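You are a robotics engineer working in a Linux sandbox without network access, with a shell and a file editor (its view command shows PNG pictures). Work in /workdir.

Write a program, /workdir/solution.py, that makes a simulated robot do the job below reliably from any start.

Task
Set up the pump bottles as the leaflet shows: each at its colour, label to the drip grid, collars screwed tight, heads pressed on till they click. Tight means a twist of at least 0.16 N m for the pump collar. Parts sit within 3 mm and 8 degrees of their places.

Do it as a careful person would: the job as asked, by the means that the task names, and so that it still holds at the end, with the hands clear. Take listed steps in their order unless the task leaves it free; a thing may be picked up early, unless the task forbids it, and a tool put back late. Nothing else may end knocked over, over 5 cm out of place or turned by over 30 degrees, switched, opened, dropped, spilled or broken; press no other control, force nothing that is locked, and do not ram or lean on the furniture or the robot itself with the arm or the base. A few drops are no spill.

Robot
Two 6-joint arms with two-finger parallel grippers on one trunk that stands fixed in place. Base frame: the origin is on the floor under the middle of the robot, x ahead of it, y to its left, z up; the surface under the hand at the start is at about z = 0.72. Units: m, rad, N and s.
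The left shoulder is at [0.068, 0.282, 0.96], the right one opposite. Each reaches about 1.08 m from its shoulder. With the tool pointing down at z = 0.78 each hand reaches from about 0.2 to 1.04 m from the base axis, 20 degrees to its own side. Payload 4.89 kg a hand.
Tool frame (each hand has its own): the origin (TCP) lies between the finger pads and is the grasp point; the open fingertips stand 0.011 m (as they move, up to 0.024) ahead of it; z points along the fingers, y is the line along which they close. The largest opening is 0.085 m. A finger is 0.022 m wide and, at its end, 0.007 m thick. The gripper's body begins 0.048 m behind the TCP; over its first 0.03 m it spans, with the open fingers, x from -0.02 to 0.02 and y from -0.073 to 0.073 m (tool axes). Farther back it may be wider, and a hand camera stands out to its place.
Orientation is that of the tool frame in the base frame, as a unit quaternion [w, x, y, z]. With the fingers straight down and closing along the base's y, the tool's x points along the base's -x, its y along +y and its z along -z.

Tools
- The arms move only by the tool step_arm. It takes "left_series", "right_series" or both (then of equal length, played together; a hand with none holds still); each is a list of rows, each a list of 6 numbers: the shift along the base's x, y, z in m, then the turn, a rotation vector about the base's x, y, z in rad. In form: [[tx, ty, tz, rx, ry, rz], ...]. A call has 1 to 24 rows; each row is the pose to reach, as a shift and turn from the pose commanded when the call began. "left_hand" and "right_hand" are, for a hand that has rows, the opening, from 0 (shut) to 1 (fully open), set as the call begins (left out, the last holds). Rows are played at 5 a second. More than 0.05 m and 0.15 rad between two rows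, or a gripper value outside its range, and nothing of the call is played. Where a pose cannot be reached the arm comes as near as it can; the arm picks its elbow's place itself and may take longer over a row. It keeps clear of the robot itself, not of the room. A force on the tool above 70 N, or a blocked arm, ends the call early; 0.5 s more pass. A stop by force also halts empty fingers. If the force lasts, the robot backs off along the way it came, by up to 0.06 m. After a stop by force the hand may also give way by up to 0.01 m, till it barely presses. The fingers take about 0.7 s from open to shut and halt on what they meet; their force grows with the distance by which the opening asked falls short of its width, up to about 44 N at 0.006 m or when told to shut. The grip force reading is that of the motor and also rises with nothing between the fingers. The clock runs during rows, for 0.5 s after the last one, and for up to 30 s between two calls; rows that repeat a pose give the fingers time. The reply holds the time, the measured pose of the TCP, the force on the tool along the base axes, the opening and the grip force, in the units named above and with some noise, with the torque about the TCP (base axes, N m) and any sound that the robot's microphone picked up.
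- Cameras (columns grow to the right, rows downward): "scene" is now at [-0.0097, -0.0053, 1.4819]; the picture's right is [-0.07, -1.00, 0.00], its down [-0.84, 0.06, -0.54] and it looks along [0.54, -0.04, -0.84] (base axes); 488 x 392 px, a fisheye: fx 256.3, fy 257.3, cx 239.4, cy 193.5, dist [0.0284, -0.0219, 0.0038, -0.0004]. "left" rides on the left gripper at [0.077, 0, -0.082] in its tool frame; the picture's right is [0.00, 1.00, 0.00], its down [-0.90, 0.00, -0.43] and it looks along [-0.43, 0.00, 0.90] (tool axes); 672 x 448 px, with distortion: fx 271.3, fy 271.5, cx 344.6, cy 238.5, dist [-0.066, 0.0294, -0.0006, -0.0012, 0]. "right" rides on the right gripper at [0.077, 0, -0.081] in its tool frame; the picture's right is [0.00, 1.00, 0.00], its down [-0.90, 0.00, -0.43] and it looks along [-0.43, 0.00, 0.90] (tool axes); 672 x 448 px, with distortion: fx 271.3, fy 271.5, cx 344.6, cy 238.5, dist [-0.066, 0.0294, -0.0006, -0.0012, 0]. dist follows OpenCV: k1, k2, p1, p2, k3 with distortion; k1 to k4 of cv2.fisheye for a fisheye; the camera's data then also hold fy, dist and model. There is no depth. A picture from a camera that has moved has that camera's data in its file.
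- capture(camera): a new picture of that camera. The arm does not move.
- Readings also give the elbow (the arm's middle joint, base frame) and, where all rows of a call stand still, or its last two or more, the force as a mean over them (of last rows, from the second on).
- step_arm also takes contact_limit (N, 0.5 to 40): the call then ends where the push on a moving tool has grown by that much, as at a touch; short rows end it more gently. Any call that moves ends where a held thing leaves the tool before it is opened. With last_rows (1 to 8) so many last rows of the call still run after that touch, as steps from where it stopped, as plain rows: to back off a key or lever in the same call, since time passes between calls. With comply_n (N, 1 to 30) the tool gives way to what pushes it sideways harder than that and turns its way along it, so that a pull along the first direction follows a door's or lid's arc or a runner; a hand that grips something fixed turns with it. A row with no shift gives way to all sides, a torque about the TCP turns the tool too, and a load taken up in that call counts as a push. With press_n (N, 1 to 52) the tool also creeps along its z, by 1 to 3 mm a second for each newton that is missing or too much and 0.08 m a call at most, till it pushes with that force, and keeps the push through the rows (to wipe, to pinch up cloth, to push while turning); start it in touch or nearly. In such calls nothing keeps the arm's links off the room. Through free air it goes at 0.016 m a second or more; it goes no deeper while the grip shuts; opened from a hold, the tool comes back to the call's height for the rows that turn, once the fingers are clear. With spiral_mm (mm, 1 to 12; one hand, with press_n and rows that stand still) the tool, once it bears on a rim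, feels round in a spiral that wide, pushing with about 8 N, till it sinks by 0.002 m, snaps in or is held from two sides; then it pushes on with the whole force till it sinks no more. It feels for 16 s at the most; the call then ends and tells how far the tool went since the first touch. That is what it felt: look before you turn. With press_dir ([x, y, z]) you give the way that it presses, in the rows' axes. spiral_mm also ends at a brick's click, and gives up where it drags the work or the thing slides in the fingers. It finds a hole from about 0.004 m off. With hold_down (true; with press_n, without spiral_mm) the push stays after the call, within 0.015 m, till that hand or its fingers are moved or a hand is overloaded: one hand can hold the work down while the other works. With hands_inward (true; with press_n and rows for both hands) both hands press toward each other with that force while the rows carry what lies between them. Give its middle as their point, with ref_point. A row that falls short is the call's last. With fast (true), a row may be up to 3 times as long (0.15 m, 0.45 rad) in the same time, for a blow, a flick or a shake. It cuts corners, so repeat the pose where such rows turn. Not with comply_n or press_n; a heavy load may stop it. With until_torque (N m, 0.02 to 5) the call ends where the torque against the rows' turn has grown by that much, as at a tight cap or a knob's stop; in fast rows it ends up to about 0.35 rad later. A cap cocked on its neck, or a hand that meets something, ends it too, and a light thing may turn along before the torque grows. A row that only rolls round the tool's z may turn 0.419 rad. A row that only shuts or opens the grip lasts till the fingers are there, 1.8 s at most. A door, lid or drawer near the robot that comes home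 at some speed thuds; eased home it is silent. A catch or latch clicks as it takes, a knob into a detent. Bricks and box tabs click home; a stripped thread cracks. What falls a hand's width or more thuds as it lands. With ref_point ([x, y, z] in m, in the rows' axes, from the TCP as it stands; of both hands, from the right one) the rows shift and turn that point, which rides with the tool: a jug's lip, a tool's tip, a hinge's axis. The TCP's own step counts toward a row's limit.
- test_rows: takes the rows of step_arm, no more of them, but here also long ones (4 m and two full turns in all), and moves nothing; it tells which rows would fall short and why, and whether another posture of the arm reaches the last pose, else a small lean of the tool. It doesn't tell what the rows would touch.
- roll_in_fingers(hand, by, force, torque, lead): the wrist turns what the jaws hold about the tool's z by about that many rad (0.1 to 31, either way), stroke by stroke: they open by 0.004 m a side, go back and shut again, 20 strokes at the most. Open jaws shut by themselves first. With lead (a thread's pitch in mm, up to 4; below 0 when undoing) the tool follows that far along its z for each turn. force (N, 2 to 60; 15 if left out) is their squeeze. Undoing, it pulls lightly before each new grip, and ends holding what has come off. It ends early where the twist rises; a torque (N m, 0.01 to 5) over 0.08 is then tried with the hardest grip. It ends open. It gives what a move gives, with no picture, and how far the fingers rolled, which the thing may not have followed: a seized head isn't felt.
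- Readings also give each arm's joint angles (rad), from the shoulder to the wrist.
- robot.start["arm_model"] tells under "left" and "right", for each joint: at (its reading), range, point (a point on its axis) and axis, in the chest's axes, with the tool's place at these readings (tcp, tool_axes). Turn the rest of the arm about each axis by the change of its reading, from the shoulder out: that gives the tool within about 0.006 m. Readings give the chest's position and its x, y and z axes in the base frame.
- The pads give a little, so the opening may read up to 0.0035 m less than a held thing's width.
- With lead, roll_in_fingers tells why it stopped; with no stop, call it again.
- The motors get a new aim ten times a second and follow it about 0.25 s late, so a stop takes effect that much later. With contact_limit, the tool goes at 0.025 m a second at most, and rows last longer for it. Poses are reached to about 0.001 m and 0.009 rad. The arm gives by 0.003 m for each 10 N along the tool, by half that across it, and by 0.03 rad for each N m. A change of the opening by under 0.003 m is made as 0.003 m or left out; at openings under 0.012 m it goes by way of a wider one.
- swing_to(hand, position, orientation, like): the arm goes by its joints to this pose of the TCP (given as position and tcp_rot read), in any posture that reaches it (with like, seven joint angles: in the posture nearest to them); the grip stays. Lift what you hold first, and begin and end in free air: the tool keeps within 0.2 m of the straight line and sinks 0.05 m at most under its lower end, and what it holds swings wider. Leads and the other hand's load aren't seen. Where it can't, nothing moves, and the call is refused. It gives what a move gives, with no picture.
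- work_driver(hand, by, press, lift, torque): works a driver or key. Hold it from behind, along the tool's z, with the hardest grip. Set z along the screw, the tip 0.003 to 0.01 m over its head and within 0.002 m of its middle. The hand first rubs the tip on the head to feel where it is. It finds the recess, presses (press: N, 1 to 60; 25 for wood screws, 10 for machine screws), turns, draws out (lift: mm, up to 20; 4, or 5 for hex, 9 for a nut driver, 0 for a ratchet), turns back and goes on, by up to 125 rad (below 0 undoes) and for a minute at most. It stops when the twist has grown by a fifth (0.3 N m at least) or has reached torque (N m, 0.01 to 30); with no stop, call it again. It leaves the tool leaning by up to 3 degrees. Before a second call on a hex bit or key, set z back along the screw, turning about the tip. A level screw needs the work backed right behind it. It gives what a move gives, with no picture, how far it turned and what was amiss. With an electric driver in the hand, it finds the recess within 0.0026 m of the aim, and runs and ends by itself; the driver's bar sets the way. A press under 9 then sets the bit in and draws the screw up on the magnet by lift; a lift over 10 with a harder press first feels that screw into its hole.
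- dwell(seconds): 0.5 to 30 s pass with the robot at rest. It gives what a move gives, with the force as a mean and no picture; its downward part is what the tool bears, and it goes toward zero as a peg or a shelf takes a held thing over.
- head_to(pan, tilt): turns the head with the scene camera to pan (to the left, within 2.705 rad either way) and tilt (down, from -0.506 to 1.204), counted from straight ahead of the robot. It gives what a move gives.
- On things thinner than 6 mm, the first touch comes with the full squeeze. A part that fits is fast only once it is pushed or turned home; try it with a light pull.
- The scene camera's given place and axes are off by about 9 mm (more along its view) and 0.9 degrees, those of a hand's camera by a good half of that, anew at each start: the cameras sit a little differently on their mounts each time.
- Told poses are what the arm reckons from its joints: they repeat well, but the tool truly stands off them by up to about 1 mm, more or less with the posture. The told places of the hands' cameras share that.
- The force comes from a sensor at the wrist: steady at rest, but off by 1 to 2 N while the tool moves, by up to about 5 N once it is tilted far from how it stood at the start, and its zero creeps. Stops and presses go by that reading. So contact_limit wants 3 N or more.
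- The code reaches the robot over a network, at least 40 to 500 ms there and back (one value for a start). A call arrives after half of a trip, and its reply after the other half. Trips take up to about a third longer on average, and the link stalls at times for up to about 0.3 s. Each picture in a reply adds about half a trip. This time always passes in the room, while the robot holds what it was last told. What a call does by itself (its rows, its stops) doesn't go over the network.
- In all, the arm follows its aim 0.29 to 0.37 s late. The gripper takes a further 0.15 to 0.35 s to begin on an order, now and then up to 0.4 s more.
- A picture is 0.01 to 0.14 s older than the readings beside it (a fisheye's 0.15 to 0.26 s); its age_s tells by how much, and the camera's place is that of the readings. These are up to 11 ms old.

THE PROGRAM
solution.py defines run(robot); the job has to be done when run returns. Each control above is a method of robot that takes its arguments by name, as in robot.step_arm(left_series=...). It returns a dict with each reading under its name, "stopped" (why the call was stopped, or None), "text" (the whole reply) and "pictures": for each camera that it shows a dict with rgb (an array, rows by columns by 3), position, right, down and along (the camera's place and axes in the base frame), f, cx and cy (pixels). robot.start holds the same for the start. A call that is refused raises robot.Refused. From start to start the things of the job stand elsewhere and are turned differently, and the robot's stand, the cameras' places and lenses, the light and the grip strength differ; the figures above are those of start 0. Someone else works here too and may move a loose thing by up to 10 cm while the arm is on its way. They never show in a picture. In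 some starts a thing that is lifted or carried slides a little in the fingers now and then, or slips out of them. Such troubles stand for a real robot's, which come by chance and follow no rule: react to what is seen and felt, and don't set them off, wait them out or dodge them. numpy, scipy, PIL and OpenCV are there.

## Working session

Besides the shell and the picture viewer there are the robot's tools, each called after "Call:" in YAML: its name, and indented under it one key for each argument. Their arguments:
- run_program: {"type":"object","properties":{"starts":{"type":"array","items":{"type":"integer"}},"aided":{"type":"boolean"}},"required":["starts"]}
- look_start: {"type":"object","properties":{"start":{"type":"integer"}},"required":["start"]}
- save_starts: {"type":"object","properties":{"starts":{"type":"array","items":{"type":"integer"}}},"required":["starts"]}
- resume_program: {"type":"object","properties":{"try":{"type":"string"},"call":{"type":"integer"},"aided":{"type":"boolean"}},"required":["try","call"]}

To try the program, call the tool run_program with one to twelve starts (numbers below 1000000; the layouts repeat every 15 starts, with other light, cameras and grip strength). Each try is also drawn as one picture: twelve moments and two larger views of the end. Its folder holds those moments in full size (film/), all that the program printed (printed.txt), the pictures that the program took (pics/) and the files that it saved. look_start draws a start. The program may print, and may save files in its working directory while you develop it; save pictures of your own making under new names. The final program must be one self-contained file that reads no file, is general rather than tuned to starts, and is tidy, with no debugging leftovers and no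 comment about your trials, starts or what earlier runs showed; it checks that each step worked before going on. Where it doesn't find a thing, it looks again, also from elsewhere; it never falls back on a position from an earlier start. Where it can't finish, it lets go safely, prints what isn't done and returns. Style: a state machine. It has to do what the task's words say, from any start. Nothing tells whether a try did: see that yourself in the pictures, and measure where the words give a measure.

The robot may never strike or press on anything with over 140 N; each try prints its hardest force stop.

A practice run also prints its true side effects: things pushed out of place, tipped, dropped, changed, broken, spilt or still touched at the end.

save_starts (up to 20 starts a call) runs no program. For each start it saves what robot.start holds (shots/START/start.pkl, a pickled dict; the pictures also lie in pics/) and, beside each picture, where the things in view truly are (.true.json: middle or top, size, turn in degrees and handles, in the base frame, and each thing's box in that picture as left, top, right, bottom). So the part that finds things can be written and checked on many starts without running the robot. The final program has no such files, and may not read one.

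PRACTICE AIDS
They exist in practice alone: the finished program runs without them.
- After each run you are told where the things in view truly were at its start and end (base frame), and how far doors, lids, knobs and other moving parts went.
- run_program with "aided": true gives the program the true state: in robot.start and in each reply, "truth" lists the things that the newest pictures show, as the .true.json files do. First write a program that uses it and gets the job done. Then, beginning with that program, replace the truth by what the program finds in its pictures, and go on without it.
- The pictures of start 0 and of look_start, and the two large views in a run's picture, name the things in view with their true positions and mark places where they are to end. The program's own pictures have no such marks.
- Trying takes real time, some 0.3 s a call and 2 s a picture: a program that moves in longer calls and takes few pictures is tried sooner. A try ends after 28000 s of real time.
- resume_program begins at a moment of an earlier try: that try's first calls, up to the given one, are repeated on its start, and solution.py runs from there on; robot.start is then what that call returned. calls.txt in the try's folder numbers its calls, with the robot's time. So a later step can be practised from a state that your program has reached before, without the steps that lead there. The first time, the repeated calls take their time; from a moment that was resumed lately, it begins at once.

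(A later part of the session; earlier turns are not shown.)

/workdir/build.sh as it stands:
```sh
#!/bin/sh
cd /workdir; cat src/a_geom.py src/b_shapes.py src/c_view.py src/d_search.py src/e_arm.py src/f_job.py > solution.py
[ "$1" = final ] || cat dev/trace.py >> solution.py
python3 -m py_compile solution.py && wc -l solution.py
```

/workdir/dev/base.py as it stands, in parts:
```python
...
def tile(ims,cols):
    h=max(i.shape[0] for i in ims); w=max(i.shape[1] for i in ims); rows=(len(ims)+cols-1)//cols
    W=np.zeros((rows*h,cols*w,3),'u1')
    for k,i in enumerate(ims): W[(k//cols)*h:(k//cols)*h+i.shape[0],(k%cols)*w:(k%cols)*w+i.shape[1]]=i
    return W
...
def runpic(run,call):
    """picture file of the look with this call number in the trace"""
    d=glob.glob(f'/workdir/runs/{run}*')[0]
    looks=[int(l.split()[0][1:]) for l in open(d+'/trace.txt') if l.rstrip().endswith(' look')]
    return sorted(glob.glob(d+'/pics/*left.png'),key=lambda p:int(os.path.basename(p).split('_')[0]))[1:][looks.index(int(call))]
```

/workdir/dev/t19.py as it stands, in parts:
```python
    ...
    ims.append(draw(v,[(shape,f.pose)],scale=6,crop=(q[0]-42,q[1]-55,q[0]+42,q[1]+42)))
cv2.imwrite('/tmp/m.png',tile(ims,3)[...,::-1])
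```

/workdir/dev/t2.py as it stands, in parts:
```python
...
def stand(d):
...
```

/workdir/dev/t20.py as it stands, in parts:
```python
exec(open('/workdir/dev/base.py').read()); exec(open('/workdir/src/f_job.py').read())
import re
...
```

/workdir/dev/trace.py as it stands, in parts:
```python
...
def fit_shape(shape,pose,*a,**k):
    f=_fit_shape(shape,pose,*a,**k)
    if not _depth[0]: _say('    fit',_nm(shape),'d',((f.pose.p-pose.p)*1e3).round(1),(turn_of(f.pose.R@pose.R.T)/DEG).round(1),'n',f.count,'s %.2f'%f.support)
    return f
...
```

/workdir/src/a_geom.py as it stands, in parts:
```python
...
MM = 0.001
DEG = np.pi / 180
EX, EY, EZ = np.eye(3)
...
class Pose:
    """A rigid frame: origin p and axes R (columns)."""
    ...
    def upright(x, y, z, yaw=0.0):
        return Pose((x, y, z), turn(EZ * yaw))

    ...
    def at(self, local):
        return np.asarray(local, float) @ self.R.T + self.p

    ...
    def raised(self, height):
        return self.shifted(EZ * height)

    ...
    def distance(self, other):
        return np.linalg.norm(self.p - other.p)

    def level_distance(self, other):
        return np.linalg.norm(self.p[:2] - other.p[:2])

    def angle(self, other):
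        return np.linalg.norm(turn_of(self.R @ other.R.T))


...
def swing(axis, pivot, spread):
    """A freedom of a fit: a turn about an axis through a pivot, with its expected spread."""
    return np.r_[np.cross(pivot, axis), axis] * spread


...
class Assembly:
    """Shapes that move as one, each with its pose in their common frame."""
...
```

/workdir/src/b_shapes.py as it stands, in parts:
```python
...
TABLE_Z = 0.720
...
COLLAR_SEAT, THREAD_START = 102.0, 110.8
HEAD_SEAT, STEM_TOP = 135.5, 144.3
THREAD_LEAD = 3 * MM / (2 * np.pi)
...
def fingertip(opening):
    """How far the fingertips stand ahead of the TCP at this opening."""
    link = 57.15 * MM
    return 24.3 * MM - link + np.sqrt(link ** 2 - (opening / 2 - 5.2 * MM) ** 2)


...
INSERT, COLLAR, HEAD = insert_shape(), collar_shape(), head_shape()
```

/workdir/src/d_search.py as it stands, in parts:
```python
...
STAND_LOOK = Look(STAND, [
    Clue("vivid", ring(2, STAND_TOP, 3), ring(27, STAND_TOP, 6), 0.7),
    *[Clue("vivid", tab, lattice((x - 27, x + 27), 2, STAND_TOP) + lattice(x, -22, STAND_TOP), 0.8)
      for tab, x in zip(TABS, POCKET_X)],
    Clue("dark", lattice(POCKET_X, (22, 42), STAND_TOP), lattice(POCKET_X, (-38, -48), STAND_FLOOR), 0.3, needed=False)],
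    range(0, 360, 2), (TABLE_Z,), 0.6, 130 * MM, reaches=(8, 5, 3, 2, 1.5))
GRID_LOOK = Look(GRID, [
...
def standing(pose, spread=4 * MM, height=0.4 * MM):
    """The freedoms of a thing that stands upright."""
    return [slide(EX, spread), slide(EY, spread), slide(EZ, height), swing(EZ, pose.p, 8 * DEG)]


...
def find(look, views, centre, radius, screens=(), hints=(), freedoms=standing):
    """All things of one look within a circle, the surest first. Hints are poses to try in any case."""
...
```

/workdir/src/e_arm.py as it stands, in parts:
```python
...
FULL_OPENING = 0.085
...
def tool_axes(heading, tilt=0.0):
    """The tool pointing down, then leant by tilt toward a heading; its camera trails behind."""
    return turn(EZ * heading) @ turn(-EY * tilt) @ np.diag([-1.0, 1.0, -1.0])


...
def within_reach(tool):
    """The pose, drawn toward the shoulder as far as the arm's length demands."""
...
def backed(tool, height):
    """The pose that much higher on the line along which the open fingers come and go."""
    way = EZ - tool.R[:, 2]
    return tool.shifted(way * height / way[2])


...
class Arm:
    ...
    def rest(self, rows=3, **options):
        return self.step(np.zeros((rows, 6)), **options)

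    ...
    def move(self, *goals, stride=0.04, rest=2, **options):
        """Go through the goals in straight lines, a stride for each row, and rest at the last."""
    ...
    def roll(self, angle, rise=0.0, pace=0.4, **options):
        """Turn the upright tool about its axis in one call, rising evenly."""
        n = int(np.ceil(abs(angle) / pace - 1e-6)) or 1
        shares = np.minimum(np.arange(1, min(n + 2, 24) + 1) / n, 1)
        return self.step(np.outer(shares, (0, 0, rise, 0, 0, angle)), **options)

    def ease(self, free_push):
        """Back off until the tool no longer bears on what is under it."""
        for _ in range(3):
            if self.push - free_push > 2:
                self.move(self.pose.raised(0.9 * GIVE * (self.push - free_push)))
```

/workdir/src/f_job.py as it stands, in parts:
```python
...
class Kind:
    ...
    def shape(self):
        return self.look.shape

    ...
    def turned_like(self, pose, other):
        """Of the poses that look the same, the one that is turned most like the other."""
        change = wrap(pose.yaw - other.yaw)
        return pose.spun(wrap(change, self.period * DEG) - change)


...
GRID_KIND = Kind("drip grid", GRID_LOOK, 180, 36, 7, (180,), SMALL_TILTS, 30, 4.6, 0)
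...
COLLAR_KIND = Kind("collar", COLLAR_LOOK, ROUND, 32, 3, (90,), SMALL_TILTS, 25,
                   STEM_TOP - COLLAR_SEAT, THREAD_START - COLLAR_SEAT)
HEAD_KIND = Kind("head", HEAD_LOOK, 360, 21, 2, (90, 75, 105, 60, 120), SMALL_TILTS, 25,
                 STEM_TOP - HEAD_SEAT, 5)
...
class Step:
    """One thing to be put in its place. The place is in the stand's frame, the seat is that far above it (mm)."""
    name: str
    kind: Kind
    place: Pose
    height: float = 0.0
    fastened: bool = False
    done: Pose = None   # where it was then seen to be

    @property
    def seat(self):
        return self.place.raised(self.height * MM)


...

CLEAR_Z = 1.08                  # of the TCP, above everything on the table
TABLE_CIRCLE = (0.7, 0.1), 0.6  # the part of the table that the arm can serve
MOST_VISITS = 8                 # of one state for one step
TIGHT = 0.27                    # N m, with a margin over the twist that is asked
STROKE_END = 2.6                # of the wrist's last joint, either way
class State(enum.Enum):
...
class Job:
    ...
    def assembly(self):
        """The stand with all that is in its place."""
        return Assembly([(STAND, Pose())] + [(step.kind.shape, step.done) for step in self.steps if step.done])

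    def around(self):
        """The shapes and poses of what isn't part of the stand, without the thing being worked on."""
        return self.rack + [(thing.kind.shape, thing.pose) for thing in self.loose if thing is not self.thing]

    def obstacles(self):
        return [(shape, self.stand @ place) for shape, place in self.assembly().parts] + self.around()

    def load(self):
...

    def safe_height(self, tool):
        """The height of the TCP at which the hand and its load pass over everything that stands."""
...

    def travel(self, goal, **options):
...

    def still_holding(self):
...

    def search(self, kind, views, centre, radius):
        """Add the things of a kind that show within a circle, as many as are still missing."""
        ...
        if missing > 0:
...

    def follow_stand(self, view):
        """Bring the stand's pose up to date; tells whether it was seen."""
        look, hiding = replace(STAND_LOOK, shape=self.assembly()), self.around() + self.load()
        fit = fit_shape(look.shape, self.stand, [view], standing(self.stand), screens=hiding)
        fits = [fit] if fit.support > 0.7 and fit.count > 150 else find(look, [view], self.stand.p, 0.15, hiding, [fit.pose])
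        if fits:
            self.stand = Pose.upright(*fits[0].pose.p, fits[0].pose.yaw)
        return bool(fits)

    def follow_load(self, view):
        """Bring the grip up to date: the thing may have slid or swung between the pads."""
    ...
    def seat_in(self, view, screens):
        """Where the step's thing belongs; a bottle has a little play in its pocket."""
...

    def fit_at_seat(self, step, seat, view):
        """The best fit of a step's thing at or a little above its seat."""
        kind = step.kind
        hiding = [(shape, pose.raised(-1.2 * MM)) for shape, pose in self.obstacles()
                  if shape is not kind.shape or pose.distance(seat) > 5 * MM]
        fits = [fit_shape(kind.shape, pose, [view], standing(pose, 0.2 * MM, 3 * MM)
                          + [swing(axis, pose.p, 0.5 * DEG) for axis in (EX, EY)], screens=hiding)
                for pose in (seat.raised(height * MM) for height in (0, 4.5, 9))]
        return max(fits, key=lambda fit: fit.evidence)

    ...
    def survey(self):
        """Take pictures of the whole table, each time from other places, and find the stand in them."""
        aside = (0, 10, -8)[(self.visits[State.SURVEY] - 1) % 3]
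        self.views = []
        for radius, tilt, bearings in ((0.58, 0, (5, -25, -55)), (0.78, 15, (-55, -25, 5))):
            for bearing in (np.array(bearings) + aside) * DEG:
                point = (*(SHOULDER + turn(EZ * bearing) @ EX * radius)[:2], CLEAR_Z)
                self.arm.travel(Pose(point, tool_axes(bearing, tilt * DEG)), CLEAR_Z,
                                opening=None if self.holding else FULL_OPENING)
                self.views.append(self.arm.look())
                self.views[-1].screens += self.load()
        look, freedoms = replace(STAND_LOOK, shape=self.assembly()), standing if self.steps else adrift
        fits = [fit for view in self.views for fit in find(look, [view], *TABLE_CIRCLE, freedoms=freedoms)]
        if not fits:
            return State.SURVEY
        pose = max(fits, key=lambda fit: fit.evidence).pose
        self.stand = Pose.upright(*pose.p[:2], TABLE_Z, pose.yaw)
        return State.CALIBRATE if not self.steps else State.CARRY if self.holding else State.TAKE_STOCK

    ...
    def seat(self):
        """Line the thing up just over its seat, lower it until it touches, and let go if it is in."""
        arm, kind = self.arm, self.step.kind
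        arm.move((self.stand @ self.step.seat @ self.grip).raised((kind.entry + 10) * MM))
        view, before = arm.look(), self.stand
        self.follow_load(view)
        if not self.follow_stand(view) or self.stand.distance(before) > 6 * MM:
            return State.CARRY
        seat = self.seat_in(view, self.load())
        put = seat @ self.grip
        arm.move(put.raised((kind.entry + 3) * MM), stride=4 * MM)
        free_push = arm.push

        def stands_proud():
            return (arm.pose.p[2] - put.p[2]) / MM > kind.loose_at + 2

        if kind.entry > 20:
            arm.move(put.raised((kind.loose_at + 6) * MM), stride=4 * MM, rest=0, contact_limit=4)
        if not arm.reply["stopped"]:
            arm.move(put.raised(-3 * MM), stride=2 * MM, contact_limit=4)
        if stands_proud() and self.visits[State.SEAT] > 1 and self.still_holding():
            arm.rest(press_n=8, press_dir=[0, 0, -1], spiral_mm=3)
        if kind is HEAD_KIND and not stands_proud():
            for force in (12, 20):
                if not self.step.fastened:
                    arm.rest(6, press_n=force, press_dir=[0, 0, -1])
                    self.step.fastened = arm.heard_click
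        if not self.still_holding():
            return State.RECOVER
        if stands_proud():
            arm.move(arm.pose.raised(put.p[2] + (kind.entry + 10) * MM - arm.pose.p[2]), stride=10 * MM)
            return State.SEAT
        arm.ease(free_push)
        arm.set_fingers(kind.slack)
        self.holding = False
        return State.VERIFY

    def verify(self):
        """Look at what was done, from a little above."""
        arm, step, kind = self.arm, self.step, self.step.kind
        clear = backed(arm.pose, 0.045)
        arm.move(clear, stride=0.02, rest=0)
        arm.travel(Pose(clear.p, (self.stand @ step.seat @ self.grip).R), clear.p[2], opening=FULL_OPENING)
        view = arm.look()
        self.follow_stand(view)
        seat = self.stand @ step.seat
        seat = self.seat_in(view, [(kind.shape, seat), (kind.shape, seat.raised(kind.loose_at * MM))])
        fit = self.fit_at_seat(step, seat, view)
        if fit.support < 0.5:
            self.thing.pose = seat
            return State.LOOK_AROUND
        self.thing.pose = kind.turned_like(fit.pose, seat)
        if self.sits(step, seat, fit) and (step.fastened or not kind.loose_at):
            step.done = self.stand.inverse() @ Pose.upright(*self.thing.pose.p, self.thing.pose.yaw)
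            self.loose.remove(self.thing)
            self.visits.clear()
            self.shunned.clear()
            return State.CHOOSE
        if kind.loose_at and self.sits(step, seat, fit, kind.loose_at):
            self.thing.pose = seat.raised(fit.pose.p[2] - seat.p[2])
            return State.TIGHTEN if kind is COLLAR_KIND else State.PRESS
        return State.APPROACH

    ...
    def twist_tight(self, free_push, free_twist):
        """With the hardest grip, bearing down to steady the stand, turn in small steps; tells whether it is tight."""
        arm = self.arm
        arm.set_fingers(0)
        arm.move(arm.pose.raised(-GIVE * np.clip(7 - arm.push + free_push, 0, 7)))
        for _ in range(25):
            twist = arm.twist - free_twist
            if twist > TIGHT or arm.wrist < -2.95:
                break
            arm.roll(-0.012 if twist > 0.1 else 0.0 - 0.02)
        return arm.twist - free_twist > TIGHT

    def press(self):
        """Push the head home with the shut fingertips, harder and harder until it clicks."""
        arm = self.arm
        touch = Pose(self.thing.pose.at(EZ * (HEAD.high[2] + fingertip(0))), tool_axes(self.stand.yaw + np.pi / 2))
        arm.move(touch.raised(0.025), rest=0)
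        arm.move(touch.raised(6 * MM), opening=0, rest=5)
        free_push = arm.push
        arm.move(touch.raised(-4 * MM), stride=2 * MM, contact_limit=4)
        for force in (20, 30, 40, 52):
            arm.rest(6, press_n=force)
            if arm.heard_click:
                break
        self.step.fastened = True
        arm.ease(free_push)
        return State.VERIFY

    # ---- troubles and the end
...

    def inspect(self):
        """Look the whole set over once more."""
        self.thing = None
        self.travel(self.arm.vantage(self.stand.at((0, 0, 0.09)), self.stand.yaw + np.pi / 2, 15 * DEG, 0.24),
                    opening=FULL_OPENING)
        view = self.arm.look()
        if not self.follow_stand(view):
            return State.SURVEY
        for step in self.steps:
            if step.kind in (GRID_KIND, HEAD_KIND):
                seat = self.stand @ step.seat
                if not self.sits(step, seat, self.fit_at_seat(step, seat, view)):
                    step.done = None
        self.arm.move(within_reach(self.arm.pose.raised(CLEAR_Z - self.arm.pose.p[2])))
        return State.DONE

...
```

```bash
cd /workdir && cp -r src /tmp/src_017 && python3 - <<'E'
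import re
p='src/f_job.py'; s=open(p).read()
def rep(a,b,n=1):
    global s
    assert s.count(a)==n,(a,s.count(a)); s=s.replace(a,b)
def method(name,new):
    global s
    m=re.search(r'(    @staticmethod\n)?    def %s\(.*?(?=\n    def |\n    @|\n    # ----|\n\ndef )'%name,s,re.S); assert m,name
    s=s[:m.start()]+new+s[m.end() + (1 if not new else 0):]
rep("    done: Pose = None   # where it was then seen to be\n","    done: bool = False\n")
rep("(step.kind.shape, step.done) for step in self.steps if step.done","(step.kind.shape, step.seat) for step in self.steps if step.done")
rep("TIGHT = 0.27 ","SEEN = 0.42                     # the share of a thing's edges that tells that it is at its seat\nTIGHT = 0.27 ")
method('follow_stand','''    def follow_stand(self, view):
        """Bring the stand's pose up to date; tells whether it was seen."""
        look, hiding = replace(STAND_LOOK, shape=self.assembly(), support=0.5), self.around() + self.load()
        fits = [fit_shape(look.shape, self.stand, [view], standing(self.stand), screens=hiding)]
        if fits[0].support < 0.76 or fits[0].count < 150:
            fits = find(look, [view], self.stand.p, 0.15, hiding, hints=[fits[0].pose])
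        if fits:
            self.stand = Pose.upright(*fits[0].pose.p, fits[0].pose.yaw)
        return bool(fits)
''')
method('seat_in','''    def seat_in(self, step, view, screens):
        """Where a step's thing belongs; a bottle has a little play in its pocket."""
        place = self.stand @ step.place
        stack = [(other.kind.shape, Pose(EZ * other.height * MM)) for other in self.steps
                 if other.done and other.place is step.place and other.height < step.height]
        if stack:
            others = [(shape, pose) for shape, pose in self.obstacles() if pose.level_distance(place) > 5 * MM]
            fit = fit_shape(Assembly(stack), place, [view], standing(place, 0.7 * MM, 0.2 * MM), (3, 2, 1.5),
                            others + screens)
            if fit.support > 0.5 and fit.pose.distance(place) < 2.5 * MM:
                place = Pose(fit.pose.p, place.R)
        return place.raised(step.height * MM)
''')
s=s.replace("other.place is step.place and other.height < step.height]","other.place is step.place and other is not step]")
method('fit_at_seat','''    def examine(self, step):
        """Look for a step's thing at or a little above its seat, from other sides too if need be."""
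        kind, sightings = step.kind, []
        for heading in (90, 130, 50):
            above = Pose((self.stand @ step.seat).p, tool_axes(self.stand.yaw + heading * DEG))
            self.travel(within_reach(above.raised(self.safe_height(above) - above.p[2])), opening=FULL_OPENING)
            view = self.arm.look()
            self.follow_stand(view)
            seat = self.stand @ step.seat
            seat = self.seat_in(step, view, [(kind.shape, seat), (kind.shape, seat.raised(kind.loose_at * MM))])
            hiding = [(shape, pose.raised(-1.2 * MM)) for shape, pose in self.obstacles()
                      if shape is not kind.shape or pose.distance(seat) > 5 * MM]
            for pose in (seat.raised(height * MM) for height in (0, 4.5, 9)):
                freedoms = standing(pose, 0.2 * MM, 3 * MM) + [swing(axis, pose.p, 0.5 * DEG) for axis in (EX, EY)]
                sightings.append((seat, fit_shape(kind.shape, pose, [view], freedoms, screens=hiding)))
            if max(fit.support for _, fit in sightings) > 0.55:
                break
        return max(sightings, key=lambda sighting: sighting[1].evidence)
''')
method('sits','')
rep("self.seat_in(view, self.load())","self.seat_in(self.step, view, self.load())")
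rep('''        def stands_proud():
            return (arm.pose.p[2] - put.p[2]) / MM > kind.loose_at + 2
''','''        def stands_proud(height=kind.loose_at):
            return (arm.pose.p[2] - put.p[2]) / MM > height + 2
''')
rep('''        if stands_proud() and self.visits[State.SEAT] > 1 and self.still_holding():
            arm.rest(press_n=8, press_dir=[0, 0, -1], spiral_mm=3)
        if kind is HEAD_KIND and not stands_proud():
            for force in (12, 20):
                if not self.step.fastened:
                    arm.rest(6, press_n=force, press_dir=[0, 0, -1])
                    self.step.fastened = arm.heard_click
''','''        if stands_proud() and self.visits[State.SEAT] > 1 and self.still_holding():
            arm.rest(press_n=8, press_dir=DOWN, spiral_mm=2)
        if kind is HEAD_KIND and not stands_proud(kind.entry):
            for force in (12, 20):
                if not self.step.fastened:
                    arm.rest(6, press_n=force, press_dir=DOWN)
                    self.step.fastened = arm.heard_click
''')
rep("CLEAR_Z = 1.08 ","DOWN = [0, 0, -1]\nCLEAR_Z = 1.08 ")
method('verify','''    def verify(self):
        """Look at what was done. A collar or a head is never taken off again: the bottle would come with it."""
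        step, kind = self.step, self.step.kind
        self.arm.move(backed(self.arm.pose, 0.04), stride=0.02, rest=0)
        seat, fit = self.examine(step)
        if fit.support < SEEN:
            self.thing.pose, step.fastened = seat, False
            return State.LOOK_AROUND
        pose = self.thing.pose = kind.turned_like(fit.pose, seat)
        down = pose.p[2] + pose.lean * kind.shape.high[0] < seat.p[2] + 3.5 * MM
        if kind.loose_at:
            if not (step.fastened and down):
                self.thing.pose, step.fastened = seat.raised(pose.p[2] - seat.p[2]), False
                return State.TIGHTEN if kind is COLLAR_KIND else State.PRESS
        elif not down or pose.level_distance(seat) > 2.2 * MM or pose.angle(seat) > 6 * DEG:
            return State.APPROACH
        step.done = True
        self.loose.remove(self.thing)
        self.visits.clear()
        self.shunned.clear()
        return State.CHOOSE
''')
rep("arm.roll(-0.012 if twist > 0.1 else 0.0 - 0.02)","arm.roll(-0.012 if twist > 0.1 else -0.02)")
method('press','''    def press(self):
        """Push the head home with the shut fingertips, harder and harder until it clicks."""
        arm, reach = self.arm, HEAD.high[2] + fingertip(0)
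        touch = Pose(self.thing.pose.at(EZ * reach), tool_axes(self.stand.yaw + np.pi / 2))
        home = (self.stand @ self.step.seat).p[2] + reach
        arm.move(touch.raised(0.025), rest=0)
        arm.move(touch.raised(6 * MM), opening=0, rest=5)
        free_push = arm.push
        arm.move(touch.raised(-4 * MM), stride=2 * MM, contact_limit=4)
        for force in (20, 30, 40, 52):
            if not self.step.fastened:
                arm.rest(6, press_n=force)
                self.step.fastened = arm.heard_click or arm.pose.p[2] < home + 1.5 * MM
        arm.ease(free_push)
        return State.VERIFY
''')
method('inspect','''    def inspect(self):
        """See that the grid and the heads are still there, and take the hand away."""
        self.thing = None
        for step in self.steps:
            if step.kind in (GRID_KIND, HEAD_KIND) and self.examine(step)[1].support < SEEN:
                step.done = step.fastened = False
                return State.SURVEY
        self.arm.move(within_reach(self.arm.pose.raised(CLEAR_Z - self.arm.pose.p[2])))
        return State.DONE
''')
rep("look, freedoms = replace(STAND_LOOK, shape=self.assembly()), standing if self.steps else adrift",
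    "look, freedoms = replace(STAND_LOOK, shape=self.assembly()), standing if self.steps else adrift")
open(p,'w').write(s)
p='src/b_shapes.py'; s=open(p).read()
rep("HEAD_SEAT, STEM_TOP = 135.5, 144.3","HEAD_SEAT, STEM_TOP = 136.0, 145.0")
open(p,'w').write(s)
p='src/d_search.py'; s=open(p).read()
rep("range(0, 360, 2), (TABLE_Z,), 0.6, 130 * MM","range(0, 360, 2), (TABLE_Z,), 0.55, 130 * MM")
open(p,'w').write(s)
E
sed -n '/def follow_stand/,/getting to know/p' src/f_job.py | head -75; ./build.sh
```

```text
    def follow_stand(self, view):
        """Bring the stand's pose up to date; tells whether it was seen."""
        look, hiding = replace(STAND_LOOK, shape=self.assembly(), support=0.5), self.around() + self.load()
        fits = [fit_shape(look.shape, self.stand, [view], standing(self.stand), screens=hiding)]
        if fits[0].support < 0.76 or fits[0].count < 150:
            fits = find(look, [view], self.stand.p, 0.15, hiding, hints=[fits[0].pose])
        if fits:
            self.stand = Pose.upright(*fits[0].pose.p, fits[0].pose.yaw)
        return bool(fits)

    def follow_load(self, view):
        """Bring the grip up to date: the thing may have slid or swung between the pads."""
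        (shape, pose), = self.load()
        ahead, across, along = self.arm.pose.R.T
        pads = self.arm.pose.at(EZ * 18 * MM)
        firm, slid = (fit_shape(shape, pose, [view], [
            slide(ahead, max(play, 0.7) * MM), slide(across, 0.5 * MM), slide(along, play * MM),
            swing(across, pads, 1.5 * play * DEG), swing(ahead, pads, 0.3 * DEG),
            swing(pose.R[:, 2], pose.p, 2 * DEG)], reaches) for play, reaches in ((0.25, (3, 2, 1.5)), (2.5, (9, 6, 4, 2, 1.5))))
        fit = slid if slid.support > firm.support + 0.08 else firm
        if fit.support > 0.4:
            self.grip = fit.pose.inverse() @ self.arm.pose

    def seat_in(self, step, view, screens):
        """Where a step's thing belongs; a bottle has a little play in its pocket."""
        place = self.stand @ step.place
        stack = [(other.kind.shape, Pose(EZ * other.height * MM)) for other in self.steps
                 if other.done and other.place is step.place and other is not step]
        if stack:
            others = [(shape, pose) for shape, pose in self.obstacles() if pose.level_distance(place) > 5 * MM]
            fit = fit_shape(Assembly(stack), place, [view], standing(place, 0.7 * MM, 0.2 * MM), (3, 2, 1.5),
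                            others + screens)
            if fit.support > 0.5 and fit.pose.distance(place) < 2.5 * MM:
                place = Pose(fit.pose.p, place.R)
        return place.raised(step.height * MM)

    def examine(self, step):
        """Look for a step's thing at or a little above its seat, from other sides too if need be."""
        kind, sightings = step.kind, []
        for heading in (90, 130, 50):
            above = Pose((self.stand @ step.seat).p, tool_axes(self.stand.yaw + heading * DEG))
            self.travel(within_reach(above.raised(self.safe_height(above) - above.p[2])), opening=FULL_OPENING)
            view = self.arm.look()
            self.follow_stand(view)
            seat = self.stand @ step.seat
            seat = self.seat_in(step, view, [(kind.shape, seat), (kind.shape, seat.raised(kind.loose_at * MM))])
            hiding = [(shape, pose.raised(-1.2 * MM)) for shape, pose in self.obstacles()
                      if shape is not kind.shape or pose.distance(seat) > 5 * MM]
            for pose in (seat.raised(height * MM) for height in (0, 4.5, 9)):
                freedoms = standing(pose, 0.2 * MM, 3 * MM) + [swing(axis, pose.p, 0.5 * DEG) for axis in (EX, EY)]
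                sightings.append((seat, fit_shape(kind.shape, pose, [view], freedoms, screens=hiding)))
            if max(fit.support for _, fit in sightings) > 0.55:
                break
        return max(sightings, key=lambda sighting: sighting[1].evidence)

    # ---- getting to know the table
1479 solution.py
```

Call:
run_program:
  starts: [1,2,4,5,6,7]

```text
start 1: the program ran to its end; ended at 922 s after 437 calls; force stops 0; side effects: none; picture: runs/018_start1/film.png
truly, at the start (base frame, m): bamboo bottle stand middle [0.684, 0.075, 0.74], turned -117.0 degrees; teal bottle middle [0.966, 0.251, 0.781], turned -134.0 degrees; pump insert middle [0.603, -0.136, 0.786], turned -135.0 degrees; orange bottle middle [0.916, 0.199, 0.781], turned -134.0 degrees; pump insert middle [0.557, -0.182, 0.786], turned -135.0 degrees; purple bottle middle [1.016, 0.304, 0.781], turned -134.0 degrees; pump insert middle [0.511, -0.228, 0.786], turned -135.0 degrees; drip grid middle [0.905, 0.334, 0.731], turned 44.0 degrees; pump collar middle [0.542, -0.071, 0.732], turned -135.0 degrees; pump head middle [0.485, -0.014, 0.733], turned -135.0 degrees; pump collar middle [0.494, -0.119, 0.732], turned -135.0 degrees; pump head middle [0.437, -0.062, 0.733], turned -135.0 degrees; pump collar middle [0.445, -0.167, 0.732], turned -135.0 degrees; pump head middle [0.389, -0.111, 0.733], turned -135.0 degrees; pump parts tray middle [0.497, -0.122, 0.766], turned -135.0 degrees; empty bottle tray middle [0.922, 0.293, 0.728], turned -134.0 degrees
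truly, at the end (base frame, m): bamboo bottle stand middle [0.684, 0.075, 0.74], turned -117.0 degrees; teal bottle middle [0.747, 0.126, 0.789], turned -118.0 degrees; pump insert middle [0.747, 0.127, 0.819], turned -161.0 degrees; orange bottle middle [0.713, 0.06, 0.789], turned -118.0 degrees; pump insert middle [0.713, 0.06, 0.819], turned -118.0 degrees; purple bottle middle [0.678, -0.007, 0.789], turned -117.0 degrees; pump insert middle [0.678, -0.007, 0.819], turned -118.0 degrees; drip grid middle [0.646, 0.095, 0.739], turned -118.0 degrees; pump collar middle [0.747, 0.126, 0.842], turned -140.0 degrees; pump head middle [0.739, 0.131, 0.876], turned -117.0 degrees; pump collar middle [0.713, 0.06, 0.842], turned -125.0 degrees; pump head middle [0.704, 0.064, 0.876], turned -118.0 degrees; pump collar middle [0.678, -0.007, 0.842], turned -125.0 degrees; pump head middle [0.668, -0.005, 0.876], turned -100.0 degrees; pump parts tray middle [0.497, -0.122, 0.766], turned -135.0 degrees; pump bottle leaflet middle [0.954, -0.131, 0.853], turned -128.0 degrees
The pump bottles are set up.

start 2: the program ran to its end; ended at 940 s after 448 calls; force stops 0; side effects: none; picture: runs/018_start2/film.png
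truly, at the start (base frame, m): bamboo bottle stand middle [0.734, 0.083, 0.74], turned -115.0 degrees; teal bottle middle [1.036, 0.275, 0.781], turned -139.0 degrees; pump insert middle [0.604, -0.139, 0.786], turned -137.0 degrees; orange bottle middle [0.981, 0.227, 0.781], turned -139.0 degrees; pump insert middle [0.556, -0.183, 0.786], turned -137.0 degrees; purple bottle middle [1.091, 0.322, 0.781], turned -139.0 degrees; pump insert middle [0.509, -0.227, 0.786], turned -137.0 degrees; drip grid middle [0.957, 0.365, 0.731], turned -139.0 degrees; pump collar middle [0.545, -0.071, 0.732], turned -137.0 degrees; pump head middle [0.491, -0.013, 0.733], turned -137.0 degrees; pump collar middle [0.557, -0.124, 0.732], turned 130.0 degrees; pump head middle [0.441, -0.059, 0.733], turned -137.0 degrees; pump collar middle [0.445, -0.164, 0.732], turned -137.0 degrees; pump head middle [0.391, -0.105, 0.733], turned -137.0 degrees; pump parts tray middle [0.499, -0.121, 0.766], turned -137.0 degrees; pump bottle leaflet middle [0.963, -0.143, 0.853], turned -138.0 degrees
truly, at the end (base frame, m): bamboo bottle stand middle [0.734, 0.083, 0.74], turned -116.0 degrees; teal bottle middle [0.795, 0.137, 0.789], turned -115.0 degrees; pump insert middle [0.795, 0.137, 0.819], turned -126.0 degrees; orange bottle middle [0.763, 0.069, 0.789], turned -116.0 degrees; pump insert middle [0.73, 0.002, 0.819], turned -118.0 degrees; purple bottle middle [0.731, 0.002, 0.789], turned -116.0 degrees; pump insert middle [0.763, 0.069, 0.819], turned -119.0 degrees; drip grid middle [0.696, 0.102, 0.739], turned -116.0 degrees; pump collar middle [0.795, 0.137, 0.843], turned -96.0 degrees; pump head middle [0.786, 0.142, 0.877], turned -116.0 degrees; pump collar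 middle [0.731, 0.002, 0.842], turned 157.0 degrees; pump head middle [0.755, 0.074, 0.876], turned -116.0 degrees; pump collar middle [0.763, 0.069, 0.842], turned -125.0 degrees; pump head middle [0.722, 0.006, 0.877], turned -116.0 degrees; pump bottle leaflet middle [0.963, -0.143, 0.853], turned -138.0 degrees; pump parts tray middle [0.499, -0.121, 0.766], turned -137.0 degrees
The pump bottles are set up.

start 4: the program ran to its end; ended at 856 s after 455 calls; force stops 0; side effects: none; picture: runs/018_start4/film.png
truly, at the start (base frame, m): bamboo bottle stand middle [0.706, 0.196, 0.74], turned -118.0 degrees; teal bottle middle [0.953, 0.365, 0.781], turned -130.0 degrees; pump insert middle [0.565, -0.035, 0.786], turned -137.0 degrees; orange bottle middle [0.907, 0.309, 0.781], turned -130.0 degrees; pump insert middle [0.517, -0.079, 0.786], turned -137.0 degrees; purple bottle middle [1.0, 0.42, 0.781], turned -130.0 degrees; pump insert middle [0.47, -0.123, 0.786], turned -137.0 degrees; drip grid middle [0.862, 0.442, 0.731], turned -130.0 degrees; pump collar middle [0.506, 0.034, 0.732], turned -137.0 degrees; pump head middle [0.452, 0.092, 0.733], turned -137.0 degrees; pump collar middle [0.456, -0.013, 0.732], turned -137.0 degrees; pump head middle [0.402, 0.046, 0.733], turned -137.0 degrees; pump collar middle [0.406, -0.059, 0.732], turned -137.0 degrees; pump head middle [0.352, 0.0, 0.733], turned -137.0 degrees; pump bottle leaflet middle [0.868, -0.035, 0.853], turned -139.0 degrees; pump parts tray middle [0.46, -0.016, 0.766], turned -137.0 degrees
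truly, at the end (base frame, m): bamboo bottle stand middle [0.706, 0.196, 0.74], turned -118.0 degrees; orange bottle middle [0.734, 0.18, 0.789], turned -118.0 degrees; purple bottle middle [0.699, 0.115, 0.789], turned -120.0 degrees; drip grid middle [0.668, 0.216, 0.739], turned -118.0 degrees; pump collar middle [0.699, 0.115, 0.842], turned -130.0 degrees; pump head middle [0.39, -0.074, 0.733], turned -128.0 degrees; pump parts tray middle [0.459, -0.017, 0.766], turned -137.0 degrees
Not done: head clicked onto the purple bottle

start 5: the program ran to its end; ended at 893 s after 451 calls; force stops 0; side effects: none; picture: runs/018_start5/film.png
truly, at the start (base frame, m): bamboo bottle stand middle [0.704, 0.102, 0.74], turned -143.0 degrees; teal bottle middle [0.963, 0.247, 0.781], turned -140.0 degrees; pump insert middle [0.599, -0.129, 0.786], turned -133.0 degrees; orange bottle middle [0.908, 0.2, 0.781], turned -140.0 degrees; pump insert middle [0.555, -0.176, 0.786], turned -133.0 degrees; purple bottle middle [1.018, 0.294, 0.781], turned -140.0 degrees; pump insert middle [0.511, -0.224, 0.786], turned -133.0 degrees; drip grid middle [0.902, 0.334, 0.731], turned -104.0 degrees; pump collar middle [0.534, -0.065, 0.732], turned -133.0 degrees; pump head middle [0.476, -0.011, 0.733], turned -133.0 degrees; pump collar middle [0.488, -0.115, 0.732], turned -133.0 degrees; pump head middle [0.43, -0.062, 0.733], turned -133.0 degrees; pump collar middle [0.442, -0.165, 0.732], turned -133.0 degrees; pump head middle [0.384, -0.112, 0.733], turned -133.0 degrees; pump parts tray middle [0.492, -0.119, 0.766], turned -133.0 degrees; empty bottle tray middle [0.924, 0.293, 0.728], turned -140.0 degrees
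truly, at the end (base frame, m): bamboo bottle stand middle [0.704, 0.102, 0.74], turned -143.0 degrees; teal bottle middle [0.784, 0.121, 0.789], turned -143.0 degrees; pump insert middle [0.784, 0.121, 0.819], turned -158.0 degrees; orange bottle middle [0.723, 0.076, 0.789], turned -144.0 degrees; pump insert middle [0.723, 0.076, 0.819], turned -130.0 degrees; purple bottle middle [0.663, 0.031, 0.789], turned -143.0 degrees; pump insert middle [0.663, 0.031, 0.819], turned -148.0 degrees; drip grid middle [0.679, 0.136, 0.739], turned 37.0 degrees; pump collar middle [0.784, 0.121, 0.842], turned -162.0 degrees; pump head middle [0.778, 0.129, 0.876], turned -143.0 degrees; pump collar middle [0.723, 0.076, 0.842], turned -147.0 degrees; pump head middle [0.718, 0.084, 0.876], turned -143.0 degrees; pump collar middle [0.663, 0.031, 0.842], turned -148.0 degrees; pump head middle [0.657, 0.039, 0.876], turned -143.0 degrees; pump parts tray middle [0.492, -0.119, 0.766], turned -133.0 degrees; pump bottle leaflet middle [0.963, -0.072, 0.853], turned -136.0 degrees
The pump bottles are set up.

start 6: the program ran to its end; ended at 891 s after 453 calls; force stops 0; side effects: none; picture: runs/018_start6/film.png
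truly, at the start (base frame, m): bamboo bottle stand middle [0.724, 0.122, 0.74], turned -122.0 degrees; teal bottle middle [0.976, 0.267, 0.781], turned -138.0 degrees; pump insert middle [0.6, -0.131, 0.786], turned -133.0 degrees; orange bottle middle [0.921, 0.219, 0.781], turned -138.0 degrees; pump insert middle [0.556, -0.179, 0.786], turned -133.0 degrees; purple bottle middle [1.03, 0.316, 0.781], turned -138.0 degrees; pump insert middle [0.512, -0.227, 0.786], turned -133.0 degrees; drip grid middle [0.896, 0.357, 0.731], turned -138.0 degrees; pump collar middle [0.536, -0.068, 0.732], turned -133.0 degrees; pump head middle [0.477, -0.014, 0.733], turned -133.0 degrees; pump collar middle [0.49, -0.118, 0.732], turned -133.0 degrees; pump head middle [0.431, -0.064, 0.733], turned -133.0 degrees; pump collar middle [0.444, -0.168, 0.732], turned -133.0 degrees; pump head middle [0.385, -0.115, 0.733], turned -133.0 degrees; pump parts tray middle [0.493, -0.122, 0.766], turned -133.0 degrees; empty bottle tray middle [0.936, 0.312, 0.728], turned -138.0 degrees
truly, at the end (base frame, m): bamboo bottle stand middle [0.724, 0.122, 0.74], turned -122.0 degrees; teal bottle middle [0.791, 0.169, 0.789], turned -122.0 degrees; pump insert middle [0.791, 0.169, 0.819], turned -137.0 degrees; orange bottle middle [0.751, 0.105, 0.789], turned -122.0 degrees; pump insert middle [0.752, 0.105, 0.819], turned -111.0 degrees; purple bottle middle [0.712, 0.042, 0.789], turned -122.0 degrees; pump insert middle [0.712, 0.042, 0.819], turned -121.0 degrees; drip grid middle [0.688, 0.145, 0.739], turned -122.0 degrees; pump collar middle [0.791, 0.169, 0.842], turned -142.0 degrees; pump head middle [0.783, 0.174, 0.876], turned -122.0 degrees; pump collar middle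 [0.751, 0.105, 0.842], turned -128.0 degrees; pump head middle [0.746, 0.113, 0.876], turned -144.0 degrees; pump collar middle [0.712, 0.042, 0.842], turned -116.0 degrees; pump head middle [0.703, 0.047, 0.876], turned -122.0 degrees; pump bottle leaflet middle [0.967, -0.129, 0.853], turned -132.0 degrees; pump parts tray middle [0.493, -0.122, 0.766], turned -133.0 degrees
The pump bottles are set up.

start 7: the program ran to its end; ended at 972 s after 467 calls; force stops 0; side effects: none; picture: runs/018_start7/film.png
truly, at the start (base frame, m): bamboo bottle stand middle [0.769, 0.067, 0.74], turned -127.0 degrees; teal bottle middle [1.027, 0.215, 0.781], turned -136.0 degrees; pump insert middle [0.64, -0.167, 0.786], turned -131.0 degrees; orange bottle middle [0.974, 0.165, 0.781], turned -136.0 degrees; pump insert middle [0.598, -0.216, 0.786], turned -131.0 degrees; purple bottle middle [1.079, 0.266, 0.781], turned -136.0 degrees; pump insert middle [0.555, -0.265, 0.786], turned -131.0 degrees; drip grid middle [0.943, 0.302, 0.731], turned -136.0 degrees; pump collar middle [0.575, -0.106, 0.732], turned -131.0 degrees; pump head middle [0.515, -0.054, 0.733], turned -131.0 degrees; pump collar middle [0.53, -0.157, 0.732], turned -131.0 degrees; pump head middle [0.47, -0.105, 0.733], turned -131.0 degrees; pump collar middle [0.485, -0.209, 0.732], turned -131.0 degrees; pump head middle [0.425, -0.156, 0.733], turned -131.0 degrees; pump parts tray middle [0.534, -0.161, 0.766], turned -131.0 degrees
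truly, at the end (base frame, m): bamboo bottle stand middle [0.77, 0.067, 0.74], turned -127.0 degrees; teal bottle middle [0.841, 0.107, 0.789], turned -127.0 degrees; pump insert middle [0.841, 0.107, 0.819], turned -142.0 degrees; orange bottle middle [0.795, 0.047, 0.789], turned -127.0 degrees; pump insert middle [0.795, 0.047, 0.819], turned -124.0 degrees; purple bottle middle [0.75, -0.013, 0.789], turned -128.0 degrees; pump insert middle [0.75, -0.013, 0.819], turned -123.0 degrees; drip grid middle [0.736, 0.093, 0.739], turned -127.0 degrees; pump collar middle [0.841, 0.107, 0.842], turned -148.0 degrees; pump head middle [0.833, 0.113, 0.876], turned -127.0 degrees; pump collar middle [0.795, 0.047, 0.842], turned -130.0 degrees; pump head middle [0.788, 0.053, 0.876], turned -127.0 degrees; pump collar middle [0.75, -0.013, 0.842], turned -131.0 degrees; pump head middle [0.742, -0.007, 0.876], turned -128.0 degrees; pump bottle leaflet middle [0.986, -0.138, 0.853], turned -130.0 degrees; pump parts tray middle [0.534, -0.16, 0.766], turned -131.0 degrees
The pump bottles are set up.
```

```bash
cd /workdir && cat > dev/seg.sh <<'E'
#!/bin/sh
# seg.sh RUN 'start regex' [n-th match] [lines]
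awk -v pat="$2" -v n="${3:-1}" '$0~pat{c++} c>=n' runs/$1/trace.txt | sed 's/; the commanded.*//; s/stopped in row [0-9]* : //' | cut -c1-${5:-150} | head -${4:-50}
E
chmod +x dev/seg.sh; for s in 1 2 4 5 6 7; do echo "== $s"; grep "^[A-Z_]* [2-9]\|^LOOK\|^RECOV\|^GIVE" runs/018_start$s/trace.txt | grep -v "^VERIFY 2 \(collar\|head\)" | sed 's/ \(clicked\|tight\|at its\|in its\|in the\|onto the\|on the\|bottle\)//g' | tr '\n' ';'; echo; done; dev/seg.sh 018_start1 '^APPROACH 1 head.*purple' 1 75 | grep -v "STAND\|look"
```

```text
== 1
APPROACH 2 drip grid frame;APPROACH 3 drip grid frame;GRASP 2 drip grid frame;
== 2
CHOOSE 2 insert orange;APPROACH 2 collar purple;GRASP 2 collar purple;
== 4
APPROACH 2 head purple;APPROACH 3 head purple;GRASP 2 head purple;APPROACH 4 head purple;GRASP 3 head purple;APPROACH 5 head purple;GRASP 4 head purple;APPROACH 6 head purple;GRASP 5 head purple;APPROACH 7 head purple;GRASP 6 head purple;APPROACH 8 head purple;GRASP 7 head purple;GIVE_UP 0 head purple;
== 5
SEAT 2 collar purple;
== 6

== 7

APPROACH 1 head clicked onto the purple bottle
    plan 0.0s [ 395.3 -117.7  724. ] y-135.7 l0.0 heading -46 tilt 0 stretch 0.520
  #398 t857 r14 o=41  [ 395.6 -117.2  932.8] j0.00 F [-0.7, 0.4, 0.2] Tz 0.00 o40.9 
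    find HEAD 0.1s [ 395.3 -117.2  724. ] y-135.8 l0.0 n103 s0.85
GRASP 1 head clicked onto the purple bottle
  #400 t859 r5   [ 395.4 -117.2  774. ] j-0.01 F [-0.8, 0.6, 0.8] Tz 0.01 o40.9 
  #401 t861 r7  conta=5 [ 395.7 -117.4  750.2] j-0.01 F [-0.6, 0.8, 0.6] Tz 0.03 o40.9 
    fit HEAD d [ 0.2 -0.1  0.8] [0.  0.  0.1] n 206 s 0.66
  #403 t864 r1 o=0  [ 395.7 -117.4  750.3] j-0.01 F [-0.8, 0.6, 0.4] Tz 0.03 o20.8 
  #404 t865 r2   [ 395.3 -117.1  775.5] j-0.01 F [-0.9, 0.9, -0.3] Tz -0.02 o20.8 
CARRY 1 head clicked onto the purple bottle
  #405 t869 r15   [678.1  -6.2 935.2] j-0.06 F [-1.3, 0.7, 0.1] Tz 0.00 o20.5 
    fit HEAD d [ 0.7 -0.5  0.1] [-0.  -0.  -0.4] n 60 s 0.50
    fit HEAD d [ 1.1 -0.7 -0.6] [0.8 1.5 0.2] n 60 s 0.60
SEAT 1 head clicked onto the purple bottle
  #407 t871 r3   [676.2  -6.3 913.7] j-0.07 F [-1.2, 0.8, 0.4] Tz 0.02 o20.5 
    fit HEAD d [ 0. -0. -0.] [0.  0.  0.1] n 60 s 0.65
    fit HEAD d [ 0.  -0.1 -0.2] [0.2 0.4 0.9] n 59 s 0.64
    fit BOTTLE+2 d [-0.1  0.1  0. ] [ 0.   0.  -1.3] n 186 s 0.74
  #409 t874 r4   [675.8  -6.  906.4] j-0.07 F [-0.7, 0.5, 0.3] Tz 0.02 o20.5 
  #410 t876 r10  conta=4 [676.4  -6.  900.5] j-0.07 F [-0.9, 0.7, 0.0] Tz 0.01 o20.5 touch
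  #411 t878 r6  press=12 [676.7  -6.  899.3] j-0.07 F [-1.4, 0.8, 11.6] Tz 0.01 o20.5 
  #412 t880 r6  press=20 [676.8  -6.2 897.5] j-0.07 F [-2.2, 2.1, 20.3] Tz 0.00 o20.5 
  #413 t881 r3   [676.6  -5.8 897.6] j-0.07 F [-0.8, 0.2, 3.7] Tz -0.01 o20.5 
  #414 t883 r3   [676.6  -5.9 897.7] j-0.07 F [-1.0, 0.5, 0.1] Tz 0.00 o20.5 
  #415 t884 r1 o=31  [676.6  -5.9 897.7] j-0.07 F [-1.1, 0.4, -0.1] Tz -0.01 o31.3 
VERIFY 1 head clicked onto the purple bottle
  #416 t886 r3   [675.5  -5.3 937.5] j-0.07 F [-0.7, 0.5, -0.2] Tz -0.01 o31.3 
  #417 t889 r5 o=85  [677.8  -5.8 933.3] j-0.06 F [-1.2, 0.7, -0.1] Tz 0.01 o85.3 
    fit BOTTLE+2 d [-0.2  0.3  0. ] [0.  0.  0.7] n 147 s 0.82
    fit HEAD d [-0.1 -0.2  3.2] [ 0.2 -0.1 -2.6] n 103 s 0.62
    fit HEAD d [-0.1 -0.2 -1.1] [ 0.2 -0.1 -2.5] n 103 s 0.64
    fit HEAD d [-0.1 -0.1 -5.5] [ 0.1 -0.1 -2.5] n 103 s 0.64
PRESS 1 head clicked onto the purple bottle
  #419 t891 r1   [678.1  -5.5 936.8] j-0.05 F [-1.3, 0.5, 0.0] Tz -0.02 o85.3 
  #420 t893 r6 o=0  [677.7  -5.7 917.8] j-0.05 F [-1.0, 0.4, 0.4] Tz 0.01 o0.0 
  #421 t895 r8  conta=4 [677.9  -5.9 913.5] j-0.05 F [-0.8, 0.7, 0.8] Tz 0.02 o0.0 touch
  #422 t897 r6  press=20 [678.3  -6.6 913.2] j-0.05 F [-2.5, 2.5, 18.9] Tz 0.02 o0.0 
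  #423 t899 r6  press=30 [678.5  -6.5 908.4] j-0.05 F [-4.5, 1.7, 30.7] Tz 0.00 o0.0 heard: snap
  #424 t901 r3   [678.2  -6.6 908.8] j-0.05 F [-0.7, 0.7, 5.0] Tz 0.01 o0.0 
  #425 t902 r3   [677.3  -6.5 909.3] j-0.05 F [-0.3, 0.9, 1.0] Tz 0.00 o0.0 
VERIFY 2 head clicked onto the purple bottle
  #426 t904 r3   [677.7  -6.4 948.7] j-0.05 F [-1.2, 0.7, 0.3] Tz 0.00 o0.0 
  #427 t906 r5 o=85  [678.3  -5.8 932.9] j-0.06 F [-0.9, 0.9, 0.5] Tz 0.02 o85.3 
    fit BOTTLE+2 d [-0.2  0.1  0. ] [0.  0.  0.5] n 151 s 0.76
    fit HEAD d [-0.1 -0.2 -0.5] [ 0.2 -0.2 -1.7] n 102 s 0.72
    fit HEAD d [-0.1 -0.2 -4.8] [ 0.2 -0.2 -1.7] n 102 s 0.72
    fit HEAD d [-0.1 -0.1 -3. ] [ 0.1 -0.1 -1.2] n 103 s 0.47
CHOOSE 1 head clicked onto the purple bottle
INSPECT 1 head clicked onto the purple bottle
  #429 t910 r7 o=85  [646.2  94.6 932.7] j-0.17 F [-1.1, 0.6, 0.4] Tz -0.01 o85.3 
    fit GRID d [0.1 0.1 0. ] [ 0.   0.1 -0.1] n 275 s 0.96
    fit GRID d [ 0.1  0.1 -4.1] [ 0.   0.1 -0.1] n 275 s 0.96
    fit GRID d [ 0.1  0.1 -8.3] [-0.   0.1 -0.2] n 275 s 0.95
  #431 t913 r7 o=85  [747.4 126.8 933.5] j-0.26 F [-0.8, 0.9, 0.3] Tz 0.00 o85.3 
    fit BOTTLE+2 d [-0.2 -0.   0. ] [ 0.   0.  -0.5] n 147 s 0.89
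    fit HEAD d [ 0.   0.  -0.8] [-0.1 -0.   0.4] n 102 s 0.89
    fit HEAD d [ 0.   0.  -5.1] [-0.1 -0.   0.4] n 102 s 0.89
    fit HEAD d [-0.   0.1 -6.9] [-0.1 -0.1  0.5] n 102 s 0.60
  #433 t916 r6 o=85  [711.8  59.5 933.4] j-0.16 F [-0.6, 0.9, 0.3] Tz 0.00 o85.3 
```

```bash
cd /workdir && dev/seg.sh 018_start6 '^APPROACH 1 head.*orange' 1 38 | grep "look\|HEAD" | head -20; cat > dev/crops.py <<'E'
exec(open('/workdir/dev/base.py').read())
# crops.py x0 y0 x1 y1 scale cols run:call ...
x0,y0,x1,y1=map(int,sys.argv[1:5]); sc=float(sys.argv[5]); cols=int(sys.argv[6]); ims=[]
for a in sys.argv[7:]:
    run,calls=a.split(':')
    for c in calls.split(','):
        im=cv2.resize(load(runpic(run,c))['rgb'][y0:y1,x0:x1],None,fx=sc,fy=sc,interpolation=cv2.INTER_CUBIC)
        cv2.putText(im,c,(4,16),0,.55,(255,255,0),2); ims.append(im)
cv2.imwrite('/tmp/m.png',tile(ims,cols)[...,::-1])
E
c=$(dev/seg.sh 018_start6 '^APPROACH 1 head.*orange' 1 45 | grep look | head -5 | sed 's/ *#\([0-9]*\).*/\1/' | tail -4 | paste -sd,); python3 dev/crops.py 285 215 405 385 2.4 4 018_start1:402,406,408,418 018_start6:$c
```

```text
  #383 look
    find HEAD 0.1s [438.  -71.4 723.9] y-131.9 l0.0 n102 s0.90
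  #386 look
    fit HEAD d [-0.  -0.1  0.5] [ 0.   0.  -0.4] n 204 s 0.80
  #390 look
    fit HEAD d [ 0.5 -0.5  0.1] [ 0.  -0.   0.4] n 59 s 0.46
    fit HEAD d [ 0.1 -0.1  0.7] [ 0.8  1.3 -0.8] n 59 s 0.49
  #392 look
    fit HEAD d [ 0.  -0.1  0. ] [ 0.  -0.   0.8] n 59 s 0.54
    fit HEAD d [-0.1  0.1  0.1] [ 0.7  1.2 -0.7] n 59 s 0.59
  #402 look
```

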